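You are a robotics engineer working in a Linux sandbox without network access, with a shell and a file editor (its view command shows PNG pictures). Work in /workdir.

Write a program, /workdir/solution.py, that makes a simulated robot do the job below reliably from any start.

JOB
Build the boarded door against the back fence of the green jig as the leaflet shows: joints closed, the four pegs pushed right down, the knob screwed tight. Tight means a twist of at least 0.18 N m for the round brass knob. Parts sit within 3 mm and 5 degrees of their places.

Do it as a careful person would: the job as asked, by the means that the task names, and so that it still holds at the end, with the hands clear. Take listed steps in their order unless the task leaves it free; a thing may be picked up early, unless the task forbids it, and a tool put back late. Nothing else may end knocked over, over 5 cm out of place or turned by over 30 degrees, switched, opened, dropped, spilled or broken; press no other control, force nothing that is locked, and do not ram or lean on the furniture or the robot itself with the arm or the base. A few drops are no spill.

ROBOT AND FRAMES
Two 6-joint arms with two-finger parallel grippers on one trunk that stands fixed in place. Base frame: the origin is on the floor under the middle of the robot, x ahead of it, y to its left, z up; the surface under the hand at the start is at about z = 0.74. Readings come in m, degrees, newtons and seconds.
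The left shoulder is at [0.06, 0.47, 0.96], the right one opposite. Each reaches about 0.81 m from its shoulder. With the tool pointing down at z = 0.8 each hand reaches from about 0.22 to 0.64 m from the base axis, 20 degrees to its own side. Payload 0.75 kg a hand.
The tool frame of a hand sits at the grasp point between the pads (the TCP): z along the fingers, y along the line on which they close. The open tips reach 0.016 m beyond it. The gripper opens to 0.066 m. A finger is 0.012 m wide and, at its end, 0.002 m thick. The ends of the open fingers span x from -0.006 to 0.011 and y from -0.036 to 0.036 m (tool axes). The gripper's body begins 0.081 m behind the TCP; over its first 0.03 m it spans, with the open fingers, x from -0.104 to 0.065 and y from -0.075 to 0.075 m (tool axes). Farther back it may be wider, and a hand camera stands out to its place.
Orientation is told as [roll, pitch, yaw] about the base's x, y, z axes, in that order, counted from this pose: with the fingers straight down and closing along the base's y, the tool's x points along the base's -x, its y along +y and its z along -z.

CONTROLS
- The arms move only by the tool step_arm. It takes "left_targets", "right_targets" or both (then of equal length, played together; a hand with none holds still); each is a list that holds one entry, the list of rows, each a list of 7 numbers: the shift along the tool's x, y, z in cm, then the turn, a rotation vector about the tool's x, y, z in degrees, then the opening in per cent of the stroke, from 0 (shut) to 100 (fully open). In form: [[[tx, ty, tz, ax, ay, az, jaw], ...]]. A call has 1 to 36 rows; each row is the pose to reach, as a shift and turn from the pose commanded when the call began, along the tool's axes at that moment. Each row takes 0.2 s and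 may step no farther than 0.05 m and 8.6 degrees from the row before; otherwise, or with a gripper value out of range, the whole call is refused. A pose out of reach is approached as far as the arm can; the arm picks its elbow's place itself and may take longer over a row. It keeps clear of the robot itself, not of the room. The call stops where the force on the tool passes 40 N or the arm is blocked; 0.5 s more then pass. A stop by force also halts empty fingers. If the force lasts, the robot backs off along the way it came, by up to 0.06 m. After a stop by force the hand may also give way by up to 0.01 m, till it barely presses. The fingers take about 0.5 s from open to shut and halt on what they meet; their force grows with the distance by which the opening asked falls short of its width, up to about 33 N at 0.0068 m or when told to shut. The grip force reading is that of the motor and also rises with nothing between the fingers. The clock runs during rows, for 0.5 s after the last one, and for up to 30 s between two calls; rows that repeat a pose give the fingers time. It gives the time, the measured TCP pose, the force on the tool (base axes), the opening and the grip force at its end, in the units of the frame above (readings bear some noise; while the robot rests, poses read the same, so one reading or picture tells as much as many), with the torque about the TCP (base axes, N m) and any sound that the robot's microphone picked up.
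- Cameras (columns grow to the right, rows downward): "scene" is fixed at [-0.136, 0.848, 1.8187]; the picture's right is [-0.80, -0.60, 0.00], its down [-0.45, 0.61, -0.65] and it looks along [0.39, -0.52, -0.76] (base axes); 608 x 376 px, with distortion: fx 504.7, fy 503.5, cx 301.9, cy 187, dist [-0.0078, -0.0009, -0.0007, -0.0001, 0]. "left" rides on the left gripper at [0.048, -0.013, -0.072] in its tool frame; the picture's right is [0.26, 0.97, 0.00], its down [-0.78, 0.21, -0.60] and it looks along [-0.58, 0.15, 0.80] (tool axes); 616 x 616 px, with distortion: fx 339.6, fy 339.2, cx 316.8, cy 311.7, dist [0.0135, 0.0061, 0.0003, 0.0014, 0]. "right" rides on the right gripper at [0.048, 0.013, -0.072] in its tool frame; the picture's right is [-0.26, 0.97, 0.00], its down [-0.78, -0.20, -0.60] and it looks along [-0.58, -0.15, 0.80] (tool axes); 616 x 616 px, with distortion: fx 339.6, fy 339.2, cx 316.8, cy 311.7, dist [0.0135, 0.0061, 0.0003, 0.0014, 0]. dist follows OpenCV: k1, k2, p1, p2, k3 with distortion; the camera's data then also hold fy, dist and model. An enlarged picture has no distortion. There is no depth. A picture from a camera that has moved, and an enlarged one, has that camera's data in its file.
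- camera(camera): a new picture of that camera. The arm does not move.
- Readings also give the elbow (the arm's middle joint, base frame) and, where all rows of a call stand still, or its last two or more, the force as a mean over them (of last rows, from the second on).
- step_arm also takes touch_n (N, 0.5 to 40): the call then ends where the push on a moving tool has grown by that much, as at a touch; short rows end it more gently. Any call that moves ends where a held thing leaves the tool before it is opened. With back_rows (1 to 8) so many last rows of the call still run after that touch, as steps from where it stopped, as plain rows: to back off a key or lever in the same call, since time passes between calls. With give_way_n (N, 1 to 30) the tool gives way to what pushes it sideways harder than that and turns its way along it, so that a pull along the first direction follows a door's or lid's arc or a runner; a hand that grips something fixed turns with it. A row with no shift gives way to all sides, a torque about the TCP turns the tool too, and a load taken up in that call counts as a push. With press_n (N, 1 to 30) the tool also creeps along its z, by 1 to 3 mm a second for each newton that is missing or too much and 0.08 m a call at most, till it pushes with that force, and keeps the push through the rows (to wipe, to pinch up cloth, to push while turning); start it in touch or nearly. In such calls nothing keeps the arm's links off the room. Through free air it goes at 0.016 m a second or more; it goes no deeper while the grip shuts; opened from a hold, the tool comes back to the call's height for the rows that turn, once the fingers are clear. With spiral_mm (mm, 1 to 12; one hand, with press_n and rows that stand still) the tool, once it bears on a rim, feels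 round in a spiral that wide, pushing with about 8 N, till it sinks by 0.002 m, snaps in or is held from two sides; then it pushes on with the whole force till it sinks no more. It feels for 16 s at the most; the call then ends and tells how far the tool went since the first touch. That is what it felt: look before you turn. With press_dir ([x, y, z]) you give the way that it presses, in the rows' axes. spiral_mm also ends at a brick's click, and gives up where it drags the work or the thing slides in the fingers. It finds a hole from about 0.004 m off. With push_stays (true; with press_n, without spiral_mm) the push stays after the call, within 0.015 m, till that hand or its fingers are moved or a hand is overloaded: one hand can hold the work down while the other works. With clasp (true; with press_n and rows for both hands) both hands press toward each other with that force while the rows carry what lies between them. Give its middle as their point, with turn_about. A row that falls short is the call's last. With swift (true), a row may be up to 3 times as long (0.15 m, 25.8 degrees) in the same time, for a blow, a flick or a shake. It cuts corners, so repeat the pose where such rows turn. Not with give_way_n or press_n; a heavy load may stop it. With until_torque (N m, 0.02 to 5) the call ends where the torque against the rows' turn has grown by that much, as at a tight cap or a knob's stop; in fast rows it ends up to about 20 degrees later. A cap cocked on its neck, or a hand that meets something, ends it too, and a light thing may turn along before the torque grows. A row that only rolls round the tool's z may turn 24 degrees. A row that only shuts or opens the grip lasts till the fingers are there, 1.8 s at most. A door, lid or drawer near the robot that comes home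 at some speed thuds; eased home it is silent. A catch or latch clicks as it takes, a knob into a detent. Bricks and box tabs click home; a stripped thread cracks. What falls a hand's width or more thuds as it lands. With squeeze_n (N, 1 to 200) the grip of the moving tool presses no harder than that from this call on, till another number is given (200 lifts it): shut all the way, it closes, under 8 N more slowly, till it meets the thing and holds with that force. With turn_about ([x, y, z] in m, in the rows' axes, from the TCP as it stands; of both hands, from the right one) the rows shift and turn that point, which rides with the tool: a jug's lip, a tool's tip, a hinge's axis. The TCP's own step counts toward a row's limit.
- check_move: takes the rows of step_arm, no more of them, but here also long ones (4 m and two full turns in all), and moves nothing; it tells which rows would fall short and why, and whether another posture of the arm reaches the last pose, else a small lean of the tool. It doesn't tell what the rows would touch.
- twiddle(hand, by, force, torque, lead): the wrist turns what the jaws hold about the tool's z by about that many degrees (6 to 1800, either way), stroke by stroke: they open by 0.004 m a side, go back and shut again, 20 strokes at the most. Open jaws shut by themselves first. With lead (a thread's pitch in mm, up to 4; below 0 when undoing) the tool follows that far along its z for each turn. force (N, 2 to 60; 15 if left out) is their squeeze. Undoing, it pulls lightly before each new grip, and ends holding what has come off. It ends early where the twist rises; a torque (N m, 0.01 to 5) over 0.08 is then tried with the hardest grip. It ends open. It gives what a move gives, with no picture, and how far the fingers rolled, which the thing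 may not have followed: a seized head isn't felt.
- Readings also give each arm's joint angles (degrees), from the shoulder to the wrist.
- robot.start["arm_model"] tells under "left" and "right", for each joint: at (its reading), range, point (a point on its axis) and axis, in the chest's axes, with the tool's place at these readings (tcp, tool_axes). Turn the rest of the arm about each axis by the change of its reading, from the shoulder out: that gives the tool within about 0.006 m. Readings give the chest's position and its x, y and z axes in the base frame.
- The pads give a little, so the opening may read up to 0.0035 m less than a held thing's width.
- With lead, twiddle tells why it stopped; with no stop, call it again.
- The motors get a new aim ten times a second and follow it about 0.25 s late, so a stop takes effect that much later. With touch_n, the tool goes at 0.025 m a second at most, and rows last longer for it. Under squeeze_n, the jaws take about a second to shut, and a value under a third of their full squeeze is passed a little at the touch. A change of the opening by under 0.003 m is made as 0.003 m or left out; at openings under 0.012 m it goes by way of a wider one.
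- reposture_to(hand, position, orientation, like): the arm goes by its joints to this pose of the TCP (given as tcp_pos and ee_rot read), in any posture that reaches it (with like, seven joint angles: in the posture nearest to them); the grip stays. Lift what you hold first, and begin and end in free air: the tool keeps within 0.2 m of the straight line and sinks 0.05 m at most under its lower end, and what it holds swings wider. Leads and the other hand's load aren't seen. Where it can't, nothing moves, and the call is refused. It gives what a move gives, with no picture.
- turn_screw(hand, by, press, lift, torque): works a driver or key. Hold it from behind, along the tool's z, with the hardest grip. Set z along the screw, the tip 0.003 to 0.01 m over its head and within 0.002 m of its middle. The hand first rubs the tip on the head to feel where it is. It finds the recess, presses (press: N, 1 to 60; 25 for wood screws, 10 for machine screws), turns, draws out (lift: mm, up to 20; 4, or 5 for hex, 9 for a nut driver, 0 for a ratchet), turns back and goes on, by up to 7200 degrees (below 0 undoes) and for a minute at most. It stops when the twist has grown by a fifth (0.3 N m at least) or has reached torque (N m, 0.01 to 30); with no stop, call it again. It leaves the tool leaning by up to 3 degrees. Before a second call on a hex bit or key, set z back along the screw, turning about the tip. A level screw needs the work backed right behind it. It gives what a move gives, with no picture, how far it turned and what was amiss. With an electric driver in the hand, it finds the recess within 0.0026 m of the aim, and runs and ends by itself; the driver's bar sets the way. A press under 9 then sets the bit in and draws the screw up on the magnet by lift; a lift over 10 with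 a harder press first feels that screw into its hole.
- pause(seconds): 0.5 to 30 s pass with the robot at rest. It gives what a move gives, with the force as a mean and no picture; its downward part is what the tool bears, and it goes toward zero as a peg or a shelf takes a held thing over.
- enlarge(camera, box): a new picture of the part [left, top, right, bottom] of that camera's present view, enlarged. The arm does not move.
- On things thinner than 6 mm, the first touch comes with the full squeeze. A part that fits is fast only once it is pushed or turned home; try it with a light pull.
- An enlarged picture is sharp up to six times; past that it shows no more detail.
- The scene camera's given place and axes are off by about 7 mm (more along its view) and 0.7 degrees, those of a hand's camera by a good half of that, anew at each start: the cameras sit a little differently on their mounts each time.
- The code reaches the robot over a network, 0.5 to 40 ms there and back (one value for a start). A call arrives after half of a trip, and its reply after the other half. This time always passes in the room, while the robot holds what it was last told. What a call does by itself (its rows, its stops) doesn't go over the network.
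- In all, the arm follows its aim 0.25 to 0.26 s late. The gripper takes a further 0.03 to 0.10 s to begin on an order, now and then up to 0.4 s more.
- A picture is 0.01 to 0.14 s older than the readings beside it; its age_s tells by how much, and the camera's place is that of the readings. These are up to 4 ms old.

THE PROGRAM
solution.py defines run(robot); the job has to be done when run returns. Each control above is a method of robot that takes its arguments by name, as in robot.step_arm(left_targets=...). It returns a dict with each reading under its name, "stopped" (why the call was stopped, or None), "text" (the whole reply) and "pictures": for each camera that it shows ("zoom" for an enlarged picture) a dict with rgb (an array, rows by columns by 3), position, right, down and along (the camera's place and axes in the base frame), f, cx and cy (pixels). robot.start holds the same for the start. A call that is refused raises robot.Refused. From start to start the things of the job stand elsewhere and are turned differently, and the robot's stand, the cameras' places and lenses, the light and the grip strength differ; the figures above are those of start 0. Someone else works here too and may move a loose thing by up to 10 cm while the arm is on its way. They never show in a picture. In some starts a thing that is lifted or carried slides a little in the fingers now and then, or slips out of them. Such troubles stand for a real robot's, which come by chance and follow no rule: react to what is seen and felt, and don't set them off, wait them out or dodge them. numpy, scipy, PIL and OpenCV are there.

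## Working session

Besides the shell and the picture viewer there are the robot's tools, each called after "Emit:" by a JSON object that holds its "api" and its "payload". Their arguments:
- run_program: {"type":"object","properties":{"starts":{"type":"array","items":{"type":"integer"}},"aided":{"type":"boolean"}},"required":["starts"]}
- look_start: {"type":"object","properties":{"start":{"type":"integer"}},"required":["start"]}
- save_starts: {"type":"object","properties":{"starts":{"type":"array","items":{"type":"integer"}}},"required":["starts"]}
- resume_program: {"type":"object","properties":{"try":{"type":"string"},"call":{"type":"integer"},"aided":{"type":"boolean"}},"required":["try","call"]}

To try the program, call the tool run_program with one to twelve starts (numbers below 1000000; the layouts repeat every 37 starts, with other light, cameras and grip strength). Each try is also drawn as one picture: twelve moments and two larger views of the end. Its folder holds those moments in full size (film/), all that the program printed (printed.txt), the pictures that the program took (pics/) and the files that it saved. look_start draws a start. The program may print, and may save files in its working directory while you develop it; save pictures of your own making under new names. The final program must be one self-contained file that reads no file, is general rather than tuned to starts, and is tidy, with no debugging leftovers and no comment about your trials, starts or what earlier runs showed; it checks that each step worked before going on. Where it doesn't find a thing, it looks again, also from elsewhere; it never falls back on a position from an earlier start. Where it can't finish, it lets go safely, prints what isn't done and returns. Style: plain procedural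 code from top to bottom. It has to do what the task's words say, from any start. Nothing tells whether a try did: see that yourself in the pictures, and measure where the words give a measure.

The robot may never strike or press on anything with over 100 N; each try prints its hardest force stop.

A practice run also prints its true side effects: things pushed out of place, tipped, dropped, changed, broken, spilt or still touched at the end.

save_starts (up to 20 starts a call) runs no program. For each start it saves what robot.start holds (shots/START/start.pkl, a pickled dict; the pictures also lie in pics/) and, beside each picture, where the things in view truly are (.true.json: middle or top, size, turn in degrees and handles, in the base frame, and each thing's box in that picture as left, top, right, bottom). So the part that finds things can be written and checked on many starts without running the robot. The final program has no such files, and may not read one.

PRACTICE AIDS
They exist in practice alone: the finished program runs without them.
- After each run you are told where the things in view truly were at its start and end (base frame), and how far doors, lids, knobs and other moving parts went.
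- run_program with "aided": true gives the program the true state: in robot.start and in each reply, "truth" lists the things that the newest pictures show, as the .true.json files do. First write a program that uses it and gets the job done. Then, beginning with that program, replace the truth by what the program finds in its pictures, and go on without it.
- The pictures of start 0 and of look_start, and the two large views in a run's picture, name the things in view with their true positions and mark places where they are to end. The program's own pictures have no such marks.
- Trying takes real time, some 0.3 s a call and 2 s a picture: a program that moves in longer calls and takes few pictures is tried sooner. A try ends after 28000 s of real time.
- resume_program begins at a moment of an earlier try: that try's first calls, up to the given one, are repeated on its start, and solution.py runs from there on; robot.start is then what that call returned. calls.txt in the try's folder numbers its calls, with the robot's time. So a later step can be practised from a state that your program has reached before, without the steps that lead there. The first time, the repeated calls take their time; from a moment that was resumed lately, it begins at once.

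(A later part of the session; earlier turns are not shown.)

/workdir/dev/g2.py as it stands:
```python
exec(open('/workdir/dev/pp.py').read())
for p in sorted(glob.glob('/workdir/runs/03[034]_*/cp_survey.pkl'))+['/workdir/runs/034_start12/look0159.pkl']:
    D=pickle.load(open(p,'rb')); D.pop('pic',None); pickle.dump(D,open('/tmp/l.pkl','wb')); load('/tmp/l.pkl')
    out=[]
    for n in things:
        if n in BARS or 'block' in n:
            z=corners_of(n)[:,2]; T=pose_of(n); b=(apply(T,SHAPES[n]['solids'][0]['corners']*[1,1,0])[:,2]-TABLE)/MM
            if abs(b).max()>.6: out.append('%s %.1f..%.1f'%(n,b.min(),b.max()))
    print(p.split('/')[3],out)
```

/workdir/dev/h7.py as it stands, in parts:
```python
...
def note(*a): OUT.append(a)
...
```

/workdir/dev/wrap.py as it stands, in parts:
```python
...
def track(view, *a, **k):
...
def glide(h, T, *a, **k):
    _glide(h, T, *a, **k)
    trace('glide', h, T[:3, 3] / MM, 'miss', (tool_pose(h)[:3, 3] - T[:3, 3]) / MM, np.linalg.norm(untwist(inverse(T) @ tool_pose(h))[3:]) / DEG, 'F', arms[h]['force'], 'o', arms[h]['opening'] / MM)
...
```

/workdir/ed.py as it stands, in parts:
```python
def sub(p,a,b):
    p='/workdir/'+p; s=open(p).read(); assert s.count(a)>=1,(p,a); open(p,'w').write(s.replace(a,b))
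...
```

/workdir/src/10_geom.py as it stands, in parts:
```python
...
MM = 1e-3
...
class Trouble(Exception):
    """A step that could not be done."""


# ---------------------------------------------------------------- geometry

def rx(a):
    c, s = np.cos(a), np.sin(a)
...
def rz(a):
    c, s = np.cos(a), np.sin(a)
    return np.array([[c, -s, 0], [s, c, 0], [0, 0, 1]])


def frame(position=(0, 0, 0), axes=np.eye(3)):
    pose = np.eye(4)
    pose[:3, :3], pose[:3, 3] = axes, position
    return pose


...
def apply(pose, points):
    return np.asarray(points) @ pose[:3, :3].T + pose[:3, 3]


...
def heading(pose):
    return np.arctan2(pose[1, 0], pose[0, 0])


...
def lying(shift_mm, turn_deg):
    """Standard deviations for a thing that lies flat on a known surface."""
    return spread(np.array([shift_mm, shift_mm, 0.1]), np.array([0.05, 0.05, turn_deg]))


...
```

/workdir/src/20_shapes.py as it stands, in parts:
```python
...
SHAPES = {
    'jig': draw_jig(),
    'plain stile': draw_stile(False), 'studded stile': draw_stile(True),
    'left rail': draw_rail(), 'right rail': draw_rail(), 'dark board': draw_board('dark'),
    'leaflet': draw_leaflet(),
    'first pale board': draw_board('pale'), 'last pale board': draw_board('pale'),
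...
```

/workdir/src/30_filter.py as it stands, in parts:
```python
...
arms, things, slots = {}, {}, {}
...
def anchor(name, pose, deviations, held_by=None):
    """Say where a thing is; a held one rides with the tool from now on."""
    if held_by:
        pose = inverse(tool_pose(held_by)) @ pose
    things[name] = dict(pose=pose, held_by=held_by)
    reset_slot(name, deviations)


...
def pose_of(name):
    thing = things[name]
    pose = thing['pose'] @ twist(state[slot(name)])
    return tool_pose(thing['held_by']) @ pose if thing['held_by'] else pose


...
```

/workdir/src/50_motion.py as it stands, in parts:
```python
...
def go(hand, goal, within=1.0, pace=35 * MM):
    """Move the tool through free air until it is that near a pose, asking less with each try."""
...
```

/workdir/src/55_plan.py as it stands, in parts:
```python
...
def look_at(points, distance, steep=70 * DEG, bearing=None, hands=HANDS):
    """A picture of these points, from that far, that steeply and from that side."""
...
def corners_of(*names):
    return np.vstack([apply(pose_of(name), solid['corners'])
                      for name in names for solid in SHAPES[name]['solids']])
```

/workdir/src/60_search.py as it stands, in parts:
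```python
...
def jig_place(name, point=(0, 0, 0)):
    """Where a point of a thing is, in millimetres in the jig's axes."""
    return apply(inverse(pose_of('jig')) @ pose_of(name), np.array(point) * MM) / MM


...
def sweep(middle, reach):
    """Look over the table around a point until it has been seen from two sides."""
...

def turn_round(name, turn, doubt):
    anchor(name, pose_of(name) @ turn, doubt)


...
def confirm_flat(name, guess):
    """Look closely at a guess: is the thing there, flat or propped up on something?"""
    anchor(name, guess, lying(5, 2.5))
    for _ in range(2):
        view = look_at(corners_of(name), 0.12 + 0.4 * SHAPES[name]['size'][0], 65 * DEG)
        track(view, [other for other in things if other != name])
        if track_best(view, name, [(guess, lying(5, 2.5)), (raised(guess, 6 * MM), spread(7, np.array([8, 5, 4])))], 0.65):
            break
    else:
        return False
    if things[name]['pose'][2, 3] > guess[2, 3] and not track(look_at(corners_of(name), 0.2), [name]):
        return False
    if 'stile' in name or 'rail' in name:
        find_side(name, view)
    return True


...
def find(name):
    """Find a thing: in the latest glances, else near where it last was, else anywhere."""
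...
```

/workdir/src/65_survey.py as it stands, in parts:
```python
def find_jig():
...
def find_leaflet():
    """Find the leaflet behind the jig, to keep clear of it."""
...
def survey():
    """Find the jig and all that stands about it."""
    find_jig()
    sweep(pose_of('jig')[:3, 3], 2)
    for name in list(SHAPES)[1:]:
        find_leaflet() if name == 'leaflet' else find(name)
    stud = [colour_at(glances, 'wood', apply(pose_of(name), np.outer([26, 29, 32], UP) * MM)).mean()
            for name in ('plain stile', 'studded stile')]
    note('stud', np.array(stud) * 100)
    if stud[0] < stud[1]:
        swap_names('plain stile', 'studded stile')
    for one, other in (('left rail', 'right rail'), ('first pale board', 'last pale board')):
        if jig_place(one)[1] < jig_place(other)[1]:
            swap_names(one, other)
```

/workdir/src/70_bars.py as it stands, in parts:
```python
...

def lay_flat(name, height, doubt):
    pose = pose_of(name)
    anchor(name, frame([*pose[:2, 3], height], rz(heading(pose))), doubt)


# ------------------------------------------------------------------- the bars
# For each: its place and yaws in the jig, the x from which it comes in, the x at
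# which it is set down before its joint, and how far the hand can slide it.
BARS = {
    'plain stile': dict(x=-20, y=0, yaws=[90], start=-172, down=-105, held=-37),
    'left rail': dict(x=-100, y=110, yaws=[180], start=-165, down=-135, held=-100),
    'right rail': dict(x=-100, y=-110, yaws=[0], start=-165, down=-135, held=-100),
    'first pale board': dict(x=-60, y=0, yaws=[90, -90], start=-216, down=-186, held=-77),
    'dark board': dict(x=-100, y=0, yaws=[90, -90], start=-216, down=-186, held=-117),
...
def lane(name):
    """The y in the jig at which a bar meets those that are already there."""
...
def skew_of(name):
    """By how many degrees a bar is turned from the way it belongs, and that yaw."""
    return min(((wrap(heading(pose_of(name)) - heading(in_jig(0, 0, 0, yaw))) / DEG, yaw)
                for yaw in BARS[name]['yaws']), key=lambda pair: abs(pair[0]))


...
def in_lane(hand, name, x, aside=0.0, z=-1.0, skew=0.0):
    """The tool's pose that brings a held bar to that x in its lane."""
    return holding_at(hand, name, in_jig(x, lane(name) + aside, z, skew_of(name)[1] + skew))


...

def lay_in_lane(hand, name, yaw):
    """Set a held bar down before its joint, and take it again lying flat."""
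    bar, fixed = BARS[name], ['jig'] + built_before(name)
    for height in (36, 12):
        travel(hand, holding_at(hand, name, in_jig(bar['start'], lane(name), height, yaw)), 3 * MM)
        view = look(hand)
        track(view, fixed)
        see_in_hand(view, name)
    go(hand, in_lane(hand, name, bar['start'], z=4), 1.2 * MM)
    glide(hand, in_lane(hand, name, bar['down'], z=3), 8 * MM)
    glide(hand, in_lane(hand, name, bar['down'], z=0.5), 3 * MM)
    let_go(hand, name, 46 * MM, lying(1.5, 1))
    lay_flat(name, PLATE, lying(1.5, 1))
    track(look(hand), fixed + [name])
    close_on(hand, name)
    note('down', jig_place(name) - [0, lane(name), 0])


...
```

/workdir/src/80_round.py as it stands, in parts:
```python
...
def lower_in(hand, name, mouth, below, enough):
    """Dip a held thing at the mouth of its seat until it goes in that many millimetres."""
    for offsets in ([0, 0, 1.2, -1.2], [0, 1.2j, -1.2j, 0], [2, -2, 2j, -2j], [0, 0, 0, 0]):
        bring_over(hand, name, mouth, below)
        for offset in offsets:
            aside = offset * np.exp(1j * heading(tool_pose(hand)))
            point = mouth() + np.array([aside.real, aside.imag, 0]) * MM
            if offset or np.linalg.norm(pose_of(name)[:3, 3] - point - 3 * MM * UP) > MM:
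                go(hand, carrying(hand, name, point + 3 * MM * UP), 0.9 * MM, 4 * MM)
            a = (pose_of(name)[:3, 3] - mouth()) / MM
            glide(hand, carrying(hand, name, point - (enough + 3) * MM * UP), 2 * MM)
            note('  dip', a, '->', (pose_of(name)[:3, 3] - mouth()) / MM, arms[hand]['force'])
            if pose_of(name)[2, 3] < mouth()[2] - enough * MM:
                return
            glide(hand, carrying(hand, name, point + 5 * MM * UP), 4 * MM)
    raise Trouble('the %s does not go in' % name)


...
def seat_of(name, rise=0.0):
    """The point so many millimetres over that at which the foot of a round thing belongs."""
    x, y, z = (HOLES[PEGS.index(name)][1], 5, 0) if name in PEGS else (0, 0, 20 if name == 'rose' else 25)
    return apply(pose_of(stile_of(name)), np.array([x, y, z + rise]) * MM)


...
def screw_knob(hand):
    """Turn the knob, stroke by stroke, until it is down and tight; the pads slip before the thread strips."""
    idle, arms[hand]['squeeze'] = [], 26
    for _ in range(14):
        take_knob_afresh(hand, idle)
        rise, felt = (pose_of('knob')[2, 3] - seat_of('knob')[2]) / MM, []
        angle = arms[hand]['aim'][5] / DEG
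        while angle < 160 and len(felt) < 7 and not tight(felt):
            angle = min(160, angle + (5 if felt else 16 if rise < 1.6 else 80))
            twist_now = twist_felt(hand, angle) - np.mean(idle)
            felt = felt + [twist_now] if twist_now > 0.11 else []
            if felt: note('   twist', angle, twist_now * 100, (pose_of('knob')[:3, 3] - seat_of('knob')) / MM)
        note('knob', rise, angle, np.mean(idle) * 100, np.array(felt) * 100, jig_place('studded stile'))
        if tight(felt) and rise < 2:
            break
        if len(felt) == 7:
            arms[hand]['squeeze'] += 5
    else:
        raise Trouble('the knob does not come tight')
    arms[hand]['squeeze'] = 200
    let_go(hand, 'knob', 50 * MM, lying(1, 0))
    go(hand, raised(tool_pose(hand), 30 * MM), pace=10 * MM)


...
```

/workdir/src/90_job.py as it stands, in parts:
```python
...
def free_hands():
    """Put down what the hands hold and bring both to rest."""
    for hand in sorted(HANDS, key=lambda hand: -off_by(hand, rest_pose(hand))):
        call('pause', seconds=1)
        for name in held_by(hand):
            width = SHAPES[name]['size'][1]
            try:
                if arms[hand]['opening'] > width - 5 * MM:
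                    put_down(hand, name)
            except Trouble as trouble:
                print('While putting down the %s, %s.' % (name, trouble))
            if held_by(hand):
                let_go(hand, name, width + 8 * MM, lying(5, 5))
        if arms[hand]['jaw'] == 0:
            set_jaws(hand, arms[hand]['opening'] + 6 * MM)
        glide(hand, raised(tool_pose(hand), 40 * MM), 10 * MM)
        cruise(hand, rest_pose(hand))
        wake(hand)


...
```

```bash
cd /workdir; cp -r src src_bak7; cat ed.py; python3 - <<'EOF'
from ed import *
sub('src/60_search.py', """    if things[name]['pose'][2, 3] > guess[2, 3] and not track(look_at(corners_of(name), 0.2), [name]):
        return False
""", """    if things[name]['pose'][2, 3] > guess[2, 3]:
        view = look_at(corners_of(name), 0.2)
        if not track(view, [name]):
            return False
        under = apply(pose_of(name), SHAPES[name]['solids'][0]['corners'] * [1, 1, 0])[:, 2] - guess[2, 3]
        note('propped', name, under.min() / MM, under.max() / MM)
        if name not in BARS or under.max() < 5 * MM or np.ptp(under) < 4 * MM:
            lay_flat(name, guess[2, 3], lying(3, 1.5))
            track(view, [name])
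""")
sub('src/70_bars.py', """def lay_flat(name, height, doubt):
    pose = pose_of(name)
    anchor(name, frame([*pose[:2, 3], height], rz(heading(pose))), doubt)


""", "")
sub('src/60_search.py', """def turn_round(name, turn, doubt):
""", """def lay_flat(name, height, doubt):
    pose = pose_of(name)
    anchor(name, frame([*pose[:2, 3], height], rz(heading(pose))), doubt)


def turn_round(name, turn, doubt):
""")
sub('src/70_bars.py', """    go(hand, in_lane(hand, name, bar['start'], z=4), 1.2 * MM)
    glide(hand, in_lane(hand, name, bar['down'], z=3), 8 * MM)
    glide(hand""", """    feed(hand, name)
    glide(hand""")
sub('src/70_bars.py', """def lay_in_lane(hand, name, yaw):
""", """def feed(hand, name):
    \"\"\"Carry a held bar along its lane, just over the plate; if it catches, back off and try beside.\"\"\"
    bar = BARS[name]
    for aside in (0, 2, -2, 0):
        go(hand, in_lane(hand, name, bar['start'], aside, z=4), 1.2 * MM, 8 * MM)
        for x in np.arange(bar['down'], bar['start'], -15)[::-1]:
            glide(hand, in_lane(hand, name, x, aside, z=3), 6 * MM)
            note('feed', x, jig_place(name) - [x, lane(name), 0], skew_of(name)[0], arms[hand]['force'])
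            if jig_place(name)[0] < x - 6:
                break
        else:
            return
    raise Trouble('the %s catches in its lane' % name)


def lay_in_lane(hand, name, yaw):
""")
sub('src/10_geom.py', '''    """A step that could not be done."""
''', '''    """A step that could not be done."""


# What makes a step fail: trouble with the work, or a reckoning that has no answer.
FAILURES = (Trouble, ArithmeticError, LookupError, ValueError, cv2.error)
''')
sub('src/65_survey.py', '''    """Find the jig and all that stands about it."""
    find_jig()
    sweep(pose_of('jig')[:3, 3], 2)
    for name in list(SHAPES)[1:]:
        find_leaflet() if name == 'leaflet' else find(name)
''', '''    """Find the jig and all that stands about it; a small part that does not show is sought in its turn."""
    find_jig()
    sweep(pose_of('jig')[:3, 3], 2)
    for name in [*SHAPES, *BARS]:
        try:
            if name not in things:
                find_leaflet() if name == 'leaflet' else find(name)
        except FAILURES as trouble:
            print('While looking about, %s.' % trouble)
            things.pop(name, None)
            free_hands()
    if any(name not in things for name in BARS):
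        raise Trouble('a part of the door is missing')
''')
s=open('src/90_job.py').read()
s=s.replace('except Trouble as trouble','except FAILURES as trouble')
open('src/90_job.py','w').write(s)
EOF
cat dev/x5.py; echo ----; cat dev/x9.py | head -50; python3 dev/g2.py 2>&1 | cut -c1-200 | tail -22
```

```text
def sub(p,a,b):
    p='/workdir/'+p; s=open(p).read(); assert s.count(a)>=1,(p,a); open(p,'w').write(s.replace(a,b))
def between(p,a,b,new):
    p='/workdir/'+p; s=open(p).read(); i=s.index(a); j=s.index(b,i) if b else len(s); open(p,'w').write(s[:i]+new+s[j:])

def vs_truth(names):
    TR = seen_truth(); out = []
    for n in names:
        if n not in things or n == 'jig' or not TR: continue
        P = pose_of(n); c = apply(P, SHAPES[n]['size'][2] / 2 * UP + [.0965 * (n == 'leaflet'), 0, 0]); t = min(TR, key=lambda t: np.linalg.norm(c[:2] - t['centre'][:2]))
        y = {'plain stile': 180, 'studded stile': 0, 'door rail': -90}.get(t['name']); e = np.linalg.norm(c[:2] - t['centre'][:2]) / MM
        bad = (y is not None and abs(wrap(heading(P) - (t['yaw'] + y) * DEG)) > 1) or ('stile' in n and n != t['name'])
        out.append('%s%.0f%s' % (ab(n), e, '!!' * int(bad)))
    return ' '.join(out)
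_survey = survey
def survey():
    _survey(); checkpoint('survey'); print('  ', vs_truth(things), 'pics', DEV['pics'], 'cpu %.0f' % time.process_time(), 'MB', resource.getrusage(resource.RUSAGE_SELF).ru_maxrss // 1024)
import resource
_persist = persist
def persist(step, name):
    trace('=====', name); _persist(step, name); checkpoint(name)
----

def vs_truth(names):
    TR = seen_truth(); out = []
    for n in names:
        if n not in things or n == 'jig' or not TR: continue
        P = pose_of(n); c = apply(P, SHAPES[n]['size'][2] / 2 * UP + [.0965 * (n == 'leaflet'), 0, 0]); t = min(TR, key=lambda t: np.linalg.norm(c[:2] - t['centre'][:2]))
        y = {'plain stile': 180, 'studded stile': 0, 'door rail': -90}.get(t['name']); e = np.linalg.norm(c[:2] - t['centre'][:2]) / MM
        bad = (y is not None and abs(wrap(heading(P) - (t['yaw'] + y) * DEG)) > 1) or ('stile' in n and n != t['name'])
        out.append('%s%.0f%s' % (ab(n), e, '!!' * int(bad)))
    return ' '.join(out)
_survey = survey
def survey():
    _survey(); checkpoint('survey'); print('  ', vs_truth(things), 'pics', DEV['pics'], 'cpu %.0f' % time.process_time(), 'MB', resource.getrusage(resource.RUSAGE_SELF).ru_maxrss // 1024)
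import resource
_persist = persist
def persist(step, name):
    trace('=====', name); _persist(step, name); checkpoint(name)
import random
DROP = {}
_follow = follow
def follow(hand, path, *a, **k):
    held = [n for n in held_by(hand) if n in DROP]
    if held and len(path) > 9 and np.linalg.norm((tool_pose(hand, path[-1]) - tool_pose(hand))[:2, 3]) > 0.06:
        n = held[0]; share = DROP.pop(n)
        _follow(hand, path[:max(2, int(share * len(path)))], *a, **k)
        where = jig_place(n); set_jaws(hand, SHAPES[n]['size'][1] + 10 * MM); call('pause', seconds=1); set_jaws(hand, 0)
        print('DROP', n, where, DEV['calls']); trace('DROP', n, where)
        raise Trouble('dropped')
    _follow(hand, path, *a, **k)
_persist2 = persist
def persist(step, name):
    try: _persist2(step, name)
    except Trouble as t:
        print('FAILED', name, t)
        if name in BARS: raise
        free_hands()
    if name not in BARS: print('  done', name, DEV['calls'])
_run = run
def run(robot):
    rnd = random.Random(str(robot.start['left_tcp_pos']) + 'b')
    for n in (rnd.choice(PEGS[:2]), rnd.choice(PEGS[2:]), 'knob'): DROP[n] = rnd.uniform(0.1, 0.7)
    DEV['limit'] = 1500
    _run(robot)
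030_start10 ['left rail -3.4..1.2', 'dark board -0.6..0.8', 'first pale board -3.5..0.5']
030_start11 []
030_start15 ['left rail -0.6..0.8', 'last pale board -2.9..4.7']
030_start16 ['first pale board -2.5..2.7']
030_start17 []
030_start18 ['studded stile -0.5..0.8', 'first pale board -0.7..0.2']
030_start8 ['peg block -1.4..-1.0']
033_start0 ['last pale board -1.0..3.1', 'peg block -1.9..-0.7']
033_start16 ['plain stile -3.9..2.2', 'left rail 0.7..1.2']
033_start3 ['plain stile -2.0..1.0', 'left rail -0.6..0.8', 'first pale board -0.4..0.6']
033_start4 ['first pale board -6.5..-0.1', 'last pale board -7.7..-0.7']
033_start5 ['knob block -0.9..-0.6']
033_start6 []
033_start9 ['right rail -1.2..0.8', 'peg block -1.8..-1.1']
034_start13 ['first pale board -3.3..1.1']
034_start14 ['left rail -5.8..0.5', 'first pale board -0.7..0.0']
034_start19 ['last pale board -1.8..4.5']
034_start3 ['studded stile -2.3..1.5', 'knob block -2.0..-1.9']
034_start6 ['last pale board 1.0..1.9']
034_start9 ['right rail 0.9..1.2', 'last pale board -5.7..1.8', 'peg block -1.5..-1.3']
034_start12 ['right rail -1.4..1.0', 'peg block -1.6..-1.3', 'knob block -2.0..-1.1']
```

```bash
cd /workdir; python3 - <<'EOF'
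from ed import *
sub('src/60_search.py', "under.max() < 5 * MM or np.ptp(under) < 4 * MM:", "under.max() < 6 * MM:")
sub('src/80_round.py', """            if felt: note('   twist', angle, twist_now * 100, (pose_of('knob')[:3, 3] - seat_of('knob')) / MM)
""", "")
sub('src/80_round.py', """            a = (pose_of(name)[:3, 3] - mouth()) / MM
""", """            note('  dip from', (pose_of(name)[:3, 3] - mouth()) / MM)
""")
sub('src/80_round.py', "note('  dip', a, '->', ", "note('  dip to', ")
EOF
cat > fin.py <<'EOF'
import ast, glob, sys, re
parts=[]
for p in sorted(glob.glob('/workdir/src/*.py')):
    s=open(p).read(); lines=s.split('\n'); drop=set()
    for n in ast.walk(ast.parse(s)):
        if isinstance(n,ast.Expr) and isinstance(n.value,ast.Call) and getattr(n.value.func,'id',None)=='note':
            assert lines[n.lineno-1].strip().startswith('note('), lines[n.lineno-1]
            drop|=set(range(n.lineno-1,n.end_lineno))
    parts.append('\n'.join(l for i,l in enumerate(lines) if i not in drop).strip('\n'))
out='\n\n\n'.join(parts)+'\n'
assert 'note(' not in out
compile(out,'x','exec')
open(sys.argv[1] if len(sys.argv)>1 else '/workdir/solution.py','w').write(out)
print(out.count('\n'),'lines; longest',max(map(len,out.split('\n'))))
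EOF
python3 fin.py /tmp/final.py; ./mk x5
```

```text
2349 lines; longest 123
```

Emit:
{"api": "run_program", "payload": {"starts": [12,9,14,53,48,47,41,42], "aided": true}}

```text
start 12: the program ran to its end; ended at 1584 s after 872 calls; force stops 0; side effects: none; picture: runs/035_start12/film.png
truly, at the start (base frame, m): plain stile middle [0.455, 0.178, 0.75], turned 3.0 degrees; studded stile middle [0.466, -0.239, 0.758], turned 177.0 degrees; door rail middle [0.431, 0.268, 0.75], turned -94.0 degrees; door rail middle [0.477, -0.36, 0.75], turned 85.0 degrees; pale door board middle [0.421, 0.333, 0.748], turned 1.0 degrees; dark door board middle [0.368, 0.412, 0.748], turned 6.0 degrees; pale door board middle [0.431, -0.477, 0.748], turned 35.0 degrees; walnut peg middle [0.693, 0.301, 0.758], turned -179.0 degrees; walnut peg middle [0.629, 0.318, 0.764], turned -92.0 degrees; walnut peg middle [0.661, 0.156, 0.758], turned -24.0 degrees; brass knob rose middle [0.686, -0.248, 0.768], turned -105.0 degrees; round brass knob middle [0.671, -0.306, 0.781], turned -105.0 degrees
truly, at the end (base frame, m): plain stile middle [0.575, -0.026, 0.762], turned -90.0 degrees; studded stile middle [0.415, -0.025, 0.769], turned -90.0 degrees; door rail middle [0.495, 0.085, 0.762], turned -90.0 degrees; door rail middle [0.495, -0.135, 0.762], turned 90.0 degrees; pale door board middle [0.534, -0.025, 0.76], turned 90.0 degrees; dark door board middle [0.495, -0.025, 0.76], turned 90.0 degrees; pale door board middle [0.455, -0.025, 0.76], turned -90.0 degrees; walnut peg middle [0.42, -0.135, 0.77], turned -146.0 degrees; brass knob rose middle [0.416, -0.025, 0.774], turned -81.0 degrees; round brass knob middle [0.415, -0.025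, 0.792], turned -32.0 degrees; short lattice strip middle [0.465, -0.714, 0.758], turned 0.0 degrees; short lattice strip middle [0.465, -0.748, 0.758], turned 0.0 degrees; strip rack middle [0.465, -0.765, 0.747], turned -90.0 degrees; long lattice strip middle [0.465, -0.782, 0.758], turned 0.0 degrees; peg block middle [0.629, 0.301, 0.749], turned -92.0 degrees
   ps10 ss10 lr9 rr11 db8 l14 fpb8 lpb11 pb9 kb11 k11 r12 p110 p210 p310 p410 pics 40 cpu 62 MB 340
The dark board takes another try: the dark board is not where it was put.
The rose takes another try: the right arm stopped: stopped in row 8 (right hand): the held thing left the tool; the commanded pose is now the measured one.
The door is built.

start 9: the program ran to its end; ended at 1445 s after 856 calls; force stops 0; side effects: none; picture: runs/035_start9/film.png
truly, at the start (base frame, m): plain stile middle [0.422, 0.193, 0.75], turned -2.0 degrees; studded stile middle [0.488, -0.22, 0.758], turned -178.0 degrees; door rail middle [0.45, 0.26, 0.75], turned -90.0 degrees; door rail middle [0.438, -0.31, 0.75], turned 88.0 degrees; pale door board middle [0.419, 0.334, 0.748], turned -172.0 degrees; dark door board middle [0.43, 0.411, 0.748], turned 2.0 degrees; pale door board middle [0.442, -0.447, 0.748], turned 107.0 degrees; walnut peg middle [0.528, 0.14, 0.758], turned 113.0 degrees; brass knob rose middle [0.695, -0.268, 0.768], turned -108.0 degrees; round brass knob middle [0.677, -0.325, 0.781], turned -108.0 degrees; knob block middle [0.686, -0.296, 0.755], turned -108.0 degrees
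truly, at the end (base frame, m): plain stile middle [0.575, -0.026, 0.762], turned -90.0 degrees; studded stile middle [0.415, -0.026, 0.769], turned -90.0 degrees; door rail middle [0.495, 0.084, 0.762], turned -90.0 degrees; door rail middle [0.495, -0.135, 0.762], turned 90.0 degrees; pale door board middle [0.534, -0.025, 0.76], turned -90.0 degrees; dark door board middle [0.495, -0.025, 0.76], turned 90.0 degrees; pale door board middle [0.455, -0.025, 0.76], turned 90.0 degrees; walnut peg middle [0.42, -0.135, 0.77], turned -146.0 degrees; brass knob rose middle [0.415, -0.026, 0.774], turned -111.0 degrees; round brass knob middle [0.415, -0.026, 0.792], turned -107.0 degrees; short lattice strip middle [0.465, -0.714, 0.758], turned 0.0 degrees; short lattice strip middle [0.465, -0.748, 0.758], turned 0.0 degrees; peg block middle [0.599, 0.336, 0.749], turned -80.0 degrees; strip rack middle [0.465, -0.765, 0.747], turned -90.0 degrees; long lattice strip middle [0.465, -0.782, 0.758], turned 0.0 degrees
   ps5 ss6 lr5 rr7 db4 l2 fpb5 lpb5 pb5 kb6 k6 r5 p15 p25 p35 p45 pics 38 cpu 61 MB 323
The door is built.

start 14: the program ran to its end; ended at 1477 s after 841 calls; force stops 0; side effects: none; picture: runs/035_start14/film.png
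truly, at the start (base frame, m): plain stile middle [0.438, 0.179, 0.75], turned -11.0 degrees; studded stile middle [0.48, -0.218, 0.758], turned 178.0 degrees; door rail middle [0.436, 0.269, 0.75], turned -90.0 degrees; door rail middle [0.387, -0.305, 0.75], turned 82.0 degrees; pale door board middle [0.419, 0.344, 0.748], turned 3.0 degrees; dark door board middle [0.428, 0.433, 0.748], turned 2.0 degrees; pale door board middle [0.362, -0.457, 0.748], turned 136.0 degrees; walnut peg middle [0.695, 0.362, 0.758], turned -128.0 degrees; walnut peg middle [0.633, 0.228, 0.758], turned -75.0 degrees; brass knob rose middle [0.704, -0.319, 0.768], turned -108.0 degrees; round brass knob middle [0.685, -0.376, 0.781], turned -108.0 degrees
truly, at the end (base frame, m): plain stile middle [0.575, -0.025, 0.762], turned -90.0 degrees; studded stile middle [0.415, -0.025, 0.769], turned -90.0 degrees; door rail middle [0.495, 0.085, 0.762], turned -90.0 degrees; door rail middle [0.495, -0.135, 0.762], turned 90.0 degrees; pale door board middle [0.534, -0.025, 0.76], turned 90.0 degrees; dark door board middle [0.495, -0.025, 0.76], turned 90.0 degrees; pale door board middle [0.455, -0.025, 0.76], turned 90.0 degrees; walnut peg middle [0.57, -0.135, 0.77], turned -169.0 degrees; walnut peg middle [0.42, -0.134, 0.77], turned -123.0 degrees; brass knob rose middle [0.415, -0.025, 0.774], turned -43.0 degrees; round brass knob middle [0.415, -0.025, 0.792], turned -92.0 degrees; short lattice strip middle [0.465, -0.714, 0.758], turned 0.0 degrees; short lattice strip middle [0.465, -0.748, 0.758], turned 0.0 degrees; strip rack middle [0.465, -0.765, 0.747], turned -90.0 degrees; peg block middle [0.632, 0.339, 0.749], turned -99.0 degrees; long lattice strip middle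 [0.465, -0.782, 0.758], turned 0.0 degrees
   ps5 ss8 lr4 rr7 db2 l7 fpb3 lpb10 pb5 kb11 k10 r9 p16 p25 p34 p45 pics 37 cpu 56 MB 323
The door is built.

start 53: the program ran to its end; ended at 1481 s after 841 calls; force stops 0; side effects: none; picture: runs/035_start53/film.png
truly, at the start (base frame, m): plain stile middle [0.56, 0.211, 0.75], turned -2.0 degrees; studded stile middle [0.578, -0.173, 0.758], turned -180.0 degrees; door rail middle [0.513, 0.316, 0.75], turned -86.0 degrees; door rail middle [0.402, -0.356, 0.75], turned -31.0 degrees; pale door board middle [0.438, 0.382, 0.748], turned 1.0 degrees; dark door board middle [0.481, 0.474, 0.748], turned 11.0 degrees; pale door board middle [0.592, -0.393, 0.748], turned -99.0 degrees; walnut peg middle [0.644, 0.441, 0.764], turned -73.0 degrees; walnut peg middle [0.654, 0.409, 0.764], turned -73.0 degrees; walnut peg middle [0.664, 0.376, 0.764], turned -73.0 degrees; walnut peg middle [0.702, 0.349, 0.758], turned 166.0 degrees; brass knob rose middle [0.73, -0.263, 0.768], turned -102.0 degrees; round brass knob middle [0.718, -0.322, 0.781], turned -102.0 degrees; peg block middle [0.659, 0.393, 0.749], turned -73.0 degrees
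truly, at the end (base frame, m): plain stile middle [0.625, 0.024, 0.762], turned -90.0 degrees; studded stile middle [0.465, 0.024, 0.769], turned -90.0 degrees; door rail middle [0.545, 0.134, 0.762], turned -90.0 degrees; door rail middle [0.545, -0.085, 0.762], turned 90.0 degrees; pale door board middle [0.585, 0.024, 0.76], turned 90.0 degrees; dark door board middle [0.545, 0.024, 0.76], turned 90.0 degrees; pale door board middle [0.505, 0.024, 0.76], turned -90.0 degrees; walnut peg middle [0.47, -0.085, 0.77], turned 123.0 degrees; brass knob rose middle [0.465, 0.024, 0.774], turned -93.0 degrees; round brass knob middle [0.465, 0.024, 0.792], turned -123.0 degrees; short lattice strip middle [0.515, -0.664, 0.758], turned 0.0 degrees; short lattice strip middle [0.515, -0.698, 0.758], turned 0.0 degrees; strip rack middle [0.515, -0.715, 0.747], turned -90.0 degrees; long lattice strip middle [0.515, -0.732, 0.758], turned 0.0 degrees; peg block middle [0.658, 0.395, 0.749], turned -72.0 degrees; long lattice strip middle [0.515, -0.766, 0.758], turned 0.0 degrees
   ps5 ss4 lr6 rr3 db7 l10 fpb7 lpb4 pb7 kb5 k6 r6 p18 p27 p37 p48 pics 38 cpu 59 MB 333
The door is built.

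start 48: the program ran to its end; ended at 1450 s after 829 calls; force stops 0; side effects: none; picture: runs/035_start48/film.png
truly, at the start (base frame, m): plain stile middle [0.333, 0.287, 0.75], turned -173.0 degrees; studded stile middle [0.413, -0.101, 0.758], turned -179.0 degrees; door rail middle [0.35, 0.36, 0.75], turned -90.0 degrees; door rail middle [0.389, -0.197, 0.75], turned 95.0 degrees; pale door board middle [0.349, 0.433, 0.748], turned 4.0 degrees; dark door board middle [0.294, 0.539, 0.748], turned -12.0 degrees; pale door board middle [0.308, -0.323, 0.748], turned 3.0 degrees; walnut peg middle [0.515, 0.506, 0.764], turned -89.0 degrees; walnut peg middle [0.515, 0.472, 0.764], turned -89.0 degrees; walnut peg middle [0.587, 0.336, 0.758], turned -126.0 degrees; walnut peg middle [0.57, 0.278, 0.758], turned -127.0 degrees; brass knob rose middle [0.531, -0.225, 0.768], turned -71.0 degrees; round brass knob middle [0.55, -0.282, 0.781], turned -71.0 degrees; knob block middle [0.54, -0.254, 0.755], turned -71.0 degrees
truly, at the end (base frame, m): plain stile middle [0.475, 0.075, 0.762], turned -90.0 degrees; studded stile middle [0.315, 0.074, 0.769], turned -90.0 degrees; door rail middle [0.395, 0.185, 0.762], turned -90.0 degrees; door rail middle [0.395, -0.036, 0.762], turned 90.0 degrees; pale door board middle [0.435, 0.075, 0.76], turned -90.0 degrees; dark door board middle [0.395, 0.075, 0.76], turned -90.0 degrees; pale door board middle [0.355, 0.074, 0.76], turned -90.0 degrees; walnut peg middle [0.32, 0.184, 0.77], turned 56.0 degrees; walnut peg middle [0.32, -0.036, 0.77], turned 146.0 degrees; walnut peg middle [0.47, -0.035, 0.77], turned -101.0 degrees; walnut peg middle [0.47, 0.185, 0.77], turned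 168.0 degrees; brass knob rose middle [0.315, 0.074, 0.774], turned -77.0 degrees; round brass knob middle [0.315, 0.074, 0.792], turned -53.0 degrees; short lattice strip middle [0.365, -0.614, 0.758], turned 0.0 degrees; short lattice strip middle [0.365, -0.648, 0.758], turned 0.0 degrees; strip rack middle [0.365, -0.665, 0.747], turned -90.0 degrees
   ps8 ss4 lr9 rr4 db10 l10 fpb10 lpb4 pb11 kb6 k7 r7 p110 p211 p311 p412 pics 54 cpu 69 MB 316
The door is built.

start 47: the program ran to its end; ended at 1502 s after 872 calls; force stops 0; side effects: none; picture: runs/035_start47/film.png
truly, at the start (base frame, m): plain stile middle [0.494, 0.233, 0.75], turned -8.0 degrees; studded stile middle [0.553, -0.426, 0.758], turned -174.0 degrees; door rail middle [0.5, 0.31, 0.75], turned -90.0 degrees; door rail middle [0.482, -0.193, 0.75], turned -116.0 degrees; pale door board middle [0.475, 0.395, 0.748], turned 14.0 degrees; dark door board middle [0.497, 0.48, 0.748], turned 178.0 degrees; pale door board middle [0.438, -0.33, 0.748], turned 9.0 degrees; walnut peg middle [0.712, 0.36, 0.758], turned -108.0 degrees; walnut peg middle [0.634, 0.382, 0.764], turned -87.0 degrees; walnut peg middle [0.636, 0.348, 0.764], turned -87.0 degrees; walnut peg middle [0.684, 0.295, 0.758], turned 125.0 degrees; brass knob rose middle [0.652, -0.286, 0.768], turned -80.0 degrees; round brass knob middle [0.663, -0.345, 0.781], turned -80.0 degrees
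truly, at the end (base frame, m): plain stile middle [0.625, 0.024, 0.762], turned -90.0 degrees; studded stile middle [0.465, 0.024, 0.769], turned -90.0 degrees; door rail middle [0.545, 0.134, 0.762], turned -90.0 degrees; door rail middle [0.545, -0.086, 0.762], turned 90.0 degrees; pale door board middle [0.584, 0.024, 0.76], turned 90.0 degrees; dark door board middle [0.545, 0.024, 0.76], turned -90.0 degrees; pale door board middle [0.505, 0.024, 0.76], turned -90.0 degrees; walnut peg middle [0.47, -0.086, 0.77], turned -169.0 degrees; walnut peg middle [0.62, -0.086, 0.77], turned -11.0 degrees; brass knob rose middle [0.465, 0.024, 0.774], turned -47.0 degrees; round brass knob middle [0.465, 0.024, 0.792], turned -46.0 degrees; short lattice strip middle [0.515, -0.664, 0.758], turned 0.0 degrees; short lattice strip middle [0.515, -0.698, 0.758], turned 0.0 degrees; strip rack middle [0.515, -0.715, 0.747], turned -90.0 degrees; long lattice strip middle [0.515, -0.732, 0.758], turned 0.0 degrees; peg block middle [0.634, 0.365, 0.749], turned -85.0 degrees
   ps0 ss4 lr1 rr3 db3 l14 fpb1 lpb4 pb2 kb4 k4 r3 p12 p22 p31 p42 pics 37 cpu 59 MB 335
The door is built.

start 41: the program ran to its end; ended at 1331 s after 772 calls; force stops 0; side effects: none; picture: runs/035_start41/film.png
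truly, at the start (base frame, m): plain stile middle [0.378, 0.261, 0.75], turned 5.0 degrees; studded stile middle [0.396, -0.121, 0.758], turned 11.0 degrees; door rail middle [0.39, 0.349, 0.75], turned -91.0 degrees; door rail middle [0.403, -0.209, 0.75], turned 90.0 degrees; pale door board middle [0.358, 0.428, 0.748], turned 5.0 degrees; dark door board middle [0.336, 0.538, 0.748], turned -15.0 degrees; pale door board middle [0.349, -0.274, 0.748], turned -179.0 degrees; walnut peg middle [0.574, 0.477, 0.764], turned -72.0 degrees; walnut peg middle [0.595, 0.412, 0.764], turned -72.0 degrees; walnut peg middle [0.526, 0.338, 0.758], turned 103.0 degrees; brass knob rose middle [0.667, -0.21, 0.768], turned -120.0 degrees; round brass knob middle [0.637, -0.262, 0.781], turned -120.0 degrees; knob block middle [0.652, -0.236, 0.755], turned -120.0 degrees
truly, at the end (base frame, m): plain stile middle [0.525, 0.074, 0.762], turned -90.0 degrees; studded stile middle [0.365, 0.075, 0.769], turned -90.0 degrees; door rail middle [0.445, 0.184, 0.762], turned -90.0 degrees; door rail middle [0.445, -0.035, 0.762], turned 90.0 degrees; pale door board middle [0.485, 0.075, 0.76], turned 90.0 degrees; dark door board middle [0.445, 0.075, 0.76], turned 90.0 degrees; pale door board middle [0.405, 0.075, 0.76], turned 90.0 degrees; walnut peg middle [0.52, -0.036, 0.77], turned -169.0 degrees; walnut peg middle [0.37, -0.035, 0.77], turned -124.0 degrees; walnut peg middle [0.37, 0.185, 0.77], turned 146.0 degrees; walnut peg middle [0.52, 0.185, 0.77], turned 121.0 degrees; brass knob rose middle [0.365, 0.075, 0.774], turned -35.0 degrees; round brass knob middle [0.365, 0.075, 0.792], turned -46.0 degrees; short lattice strip middle [0.415, -0.614, 0.758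], turned 0.0 degrees; short lattice strip middle [0.415, -0.648, 0.758], turned 0.0 degrees; strip rack middle [0.415, -0.665, 0.747], turned -90.0 degrees
   ps2 ss1 lr2 rr2 db3 l4 fpb2 lpb1 pb2 kb2 k2 r3 p12 p22 p32 p43 pics 40 cpu 62 MB 340
The door is built.

start 42: the program ran to its end; ended at 1360 s after 557 calls; force stops 0; side effects: none; picture: runs/035_start42/film.png
truly, at the start (base frame, m): plain stile middle [0.368, 0.321, 0.75], turned -172.0 degrees; studded stile middle [0.407, -0.065, 0.758], turned -174.0 degrees; door rail middle [0.332, 0.396, 0.75], turned 90.0 degrees; door rail middle [0.397, -0.171, 0.75], turned -104.0 degrees; pale door board middle [0.368, 0.486, 0.748], turned -5.0 degrees; dark door board middle [0.515, 0.602, 0.748], turned 3.0 degrees; pale door board middle [0.469, -0.36, 0.748], turned -19.0 degrees; walnut peg middle [0.542, 0.521, 0.764], turned -94.0 degrees; walnut peg middle [0.54, 0.488, 0.764], turned -94.0 degrees; walnut peg middle [0.731, 0.343, 0.758], turned -115.0 degrees; walnut peg middle [0.573, 0.315, 0.758], turned -101.0 degrees; brass knob rose middle [0.543, -0.201, 0.768], turned -80.0 degrees; round brass knob middle [0.553, -0.261, 0.781], turned -80.0 degrees; knob block middle [0.548, -0.231, 0.755], turned -80.0 degrees; leaflet middle [0.711, 0.054, 0.873], turned -92.0 degrees; peg block middle [0.538, 0.471, 0.749], turned -94.0 degrees
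truly, at the end (base frame, m): plain stile middle [0.525, 0.124, 0.762], turned -90.0 degrees; studded stile middle [0.406, -0.078, 0.758], turned -178.0 degrees; door rail middle [0.445, 0.235, 0.762], turned -90.0 degrees; door rail middle [0.395, -0.045, 0.76], turned -94.0 degrees; pale door board middle [0.368, 0.486, 0.748], turned -5.0 degrees; dark door board middle [0.515, 0.602, 0.748], turned 3.0 degrees; pale door board middle [0.469, -0.36, 0.748], turned -19.0 degrees; walnut peg middle [0.542, 0.521, 0.764], turned -94.0 degrees; walnut peg middle [0.54, 0.488, 0.764], turned -94.0 degrees; walnut peg middle [0.731, 0.343, 0.758], turned -115.0 degrees; walnut peg middle [0.573, 0.315, 0.758], turned -101.0 degrees; brass knob rose middle [0.543, -0.201, 0.768], turned -80.0 degrees; short lattice strip middle [0.415, -0.564, 0.758], turned 0.0 degrees; short lattice strip middle [0.415, -0.598, 0.758], turned 0.0 degrees; strip rack middle [0.415, -0.615, 0.747], turned -90.0 degrees; long lattice strip middle [0.415, -0.632, 0.758], turned 0.0 degrees
   ps3 ss5 lr3 rr5 db2 l8 fpb3 lpb5 pb3 kb6 k6 r6 p14 p24 p33 p43 pics 53 cpu 68 MB 316
The right rail takes another try: the right arm stopped: stopped in row 15 (right hand): the held thing left the tool; the commanded pose is now the measured one.
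The right rail takes another try: the fingers missed the right rail.
The right rail takes another try: there is no room for the right rail.
The right rail takes another try: the right rail cannot be found.
The right rail takes another try: the right rail cannot be found.
Stopped, because the right rail could not be fitted.  Not fitted: right rail, first pale board, dark board, last pale board, studded stile, peg 1, peg 2, peg 3, peg 4, rose, knob.
```

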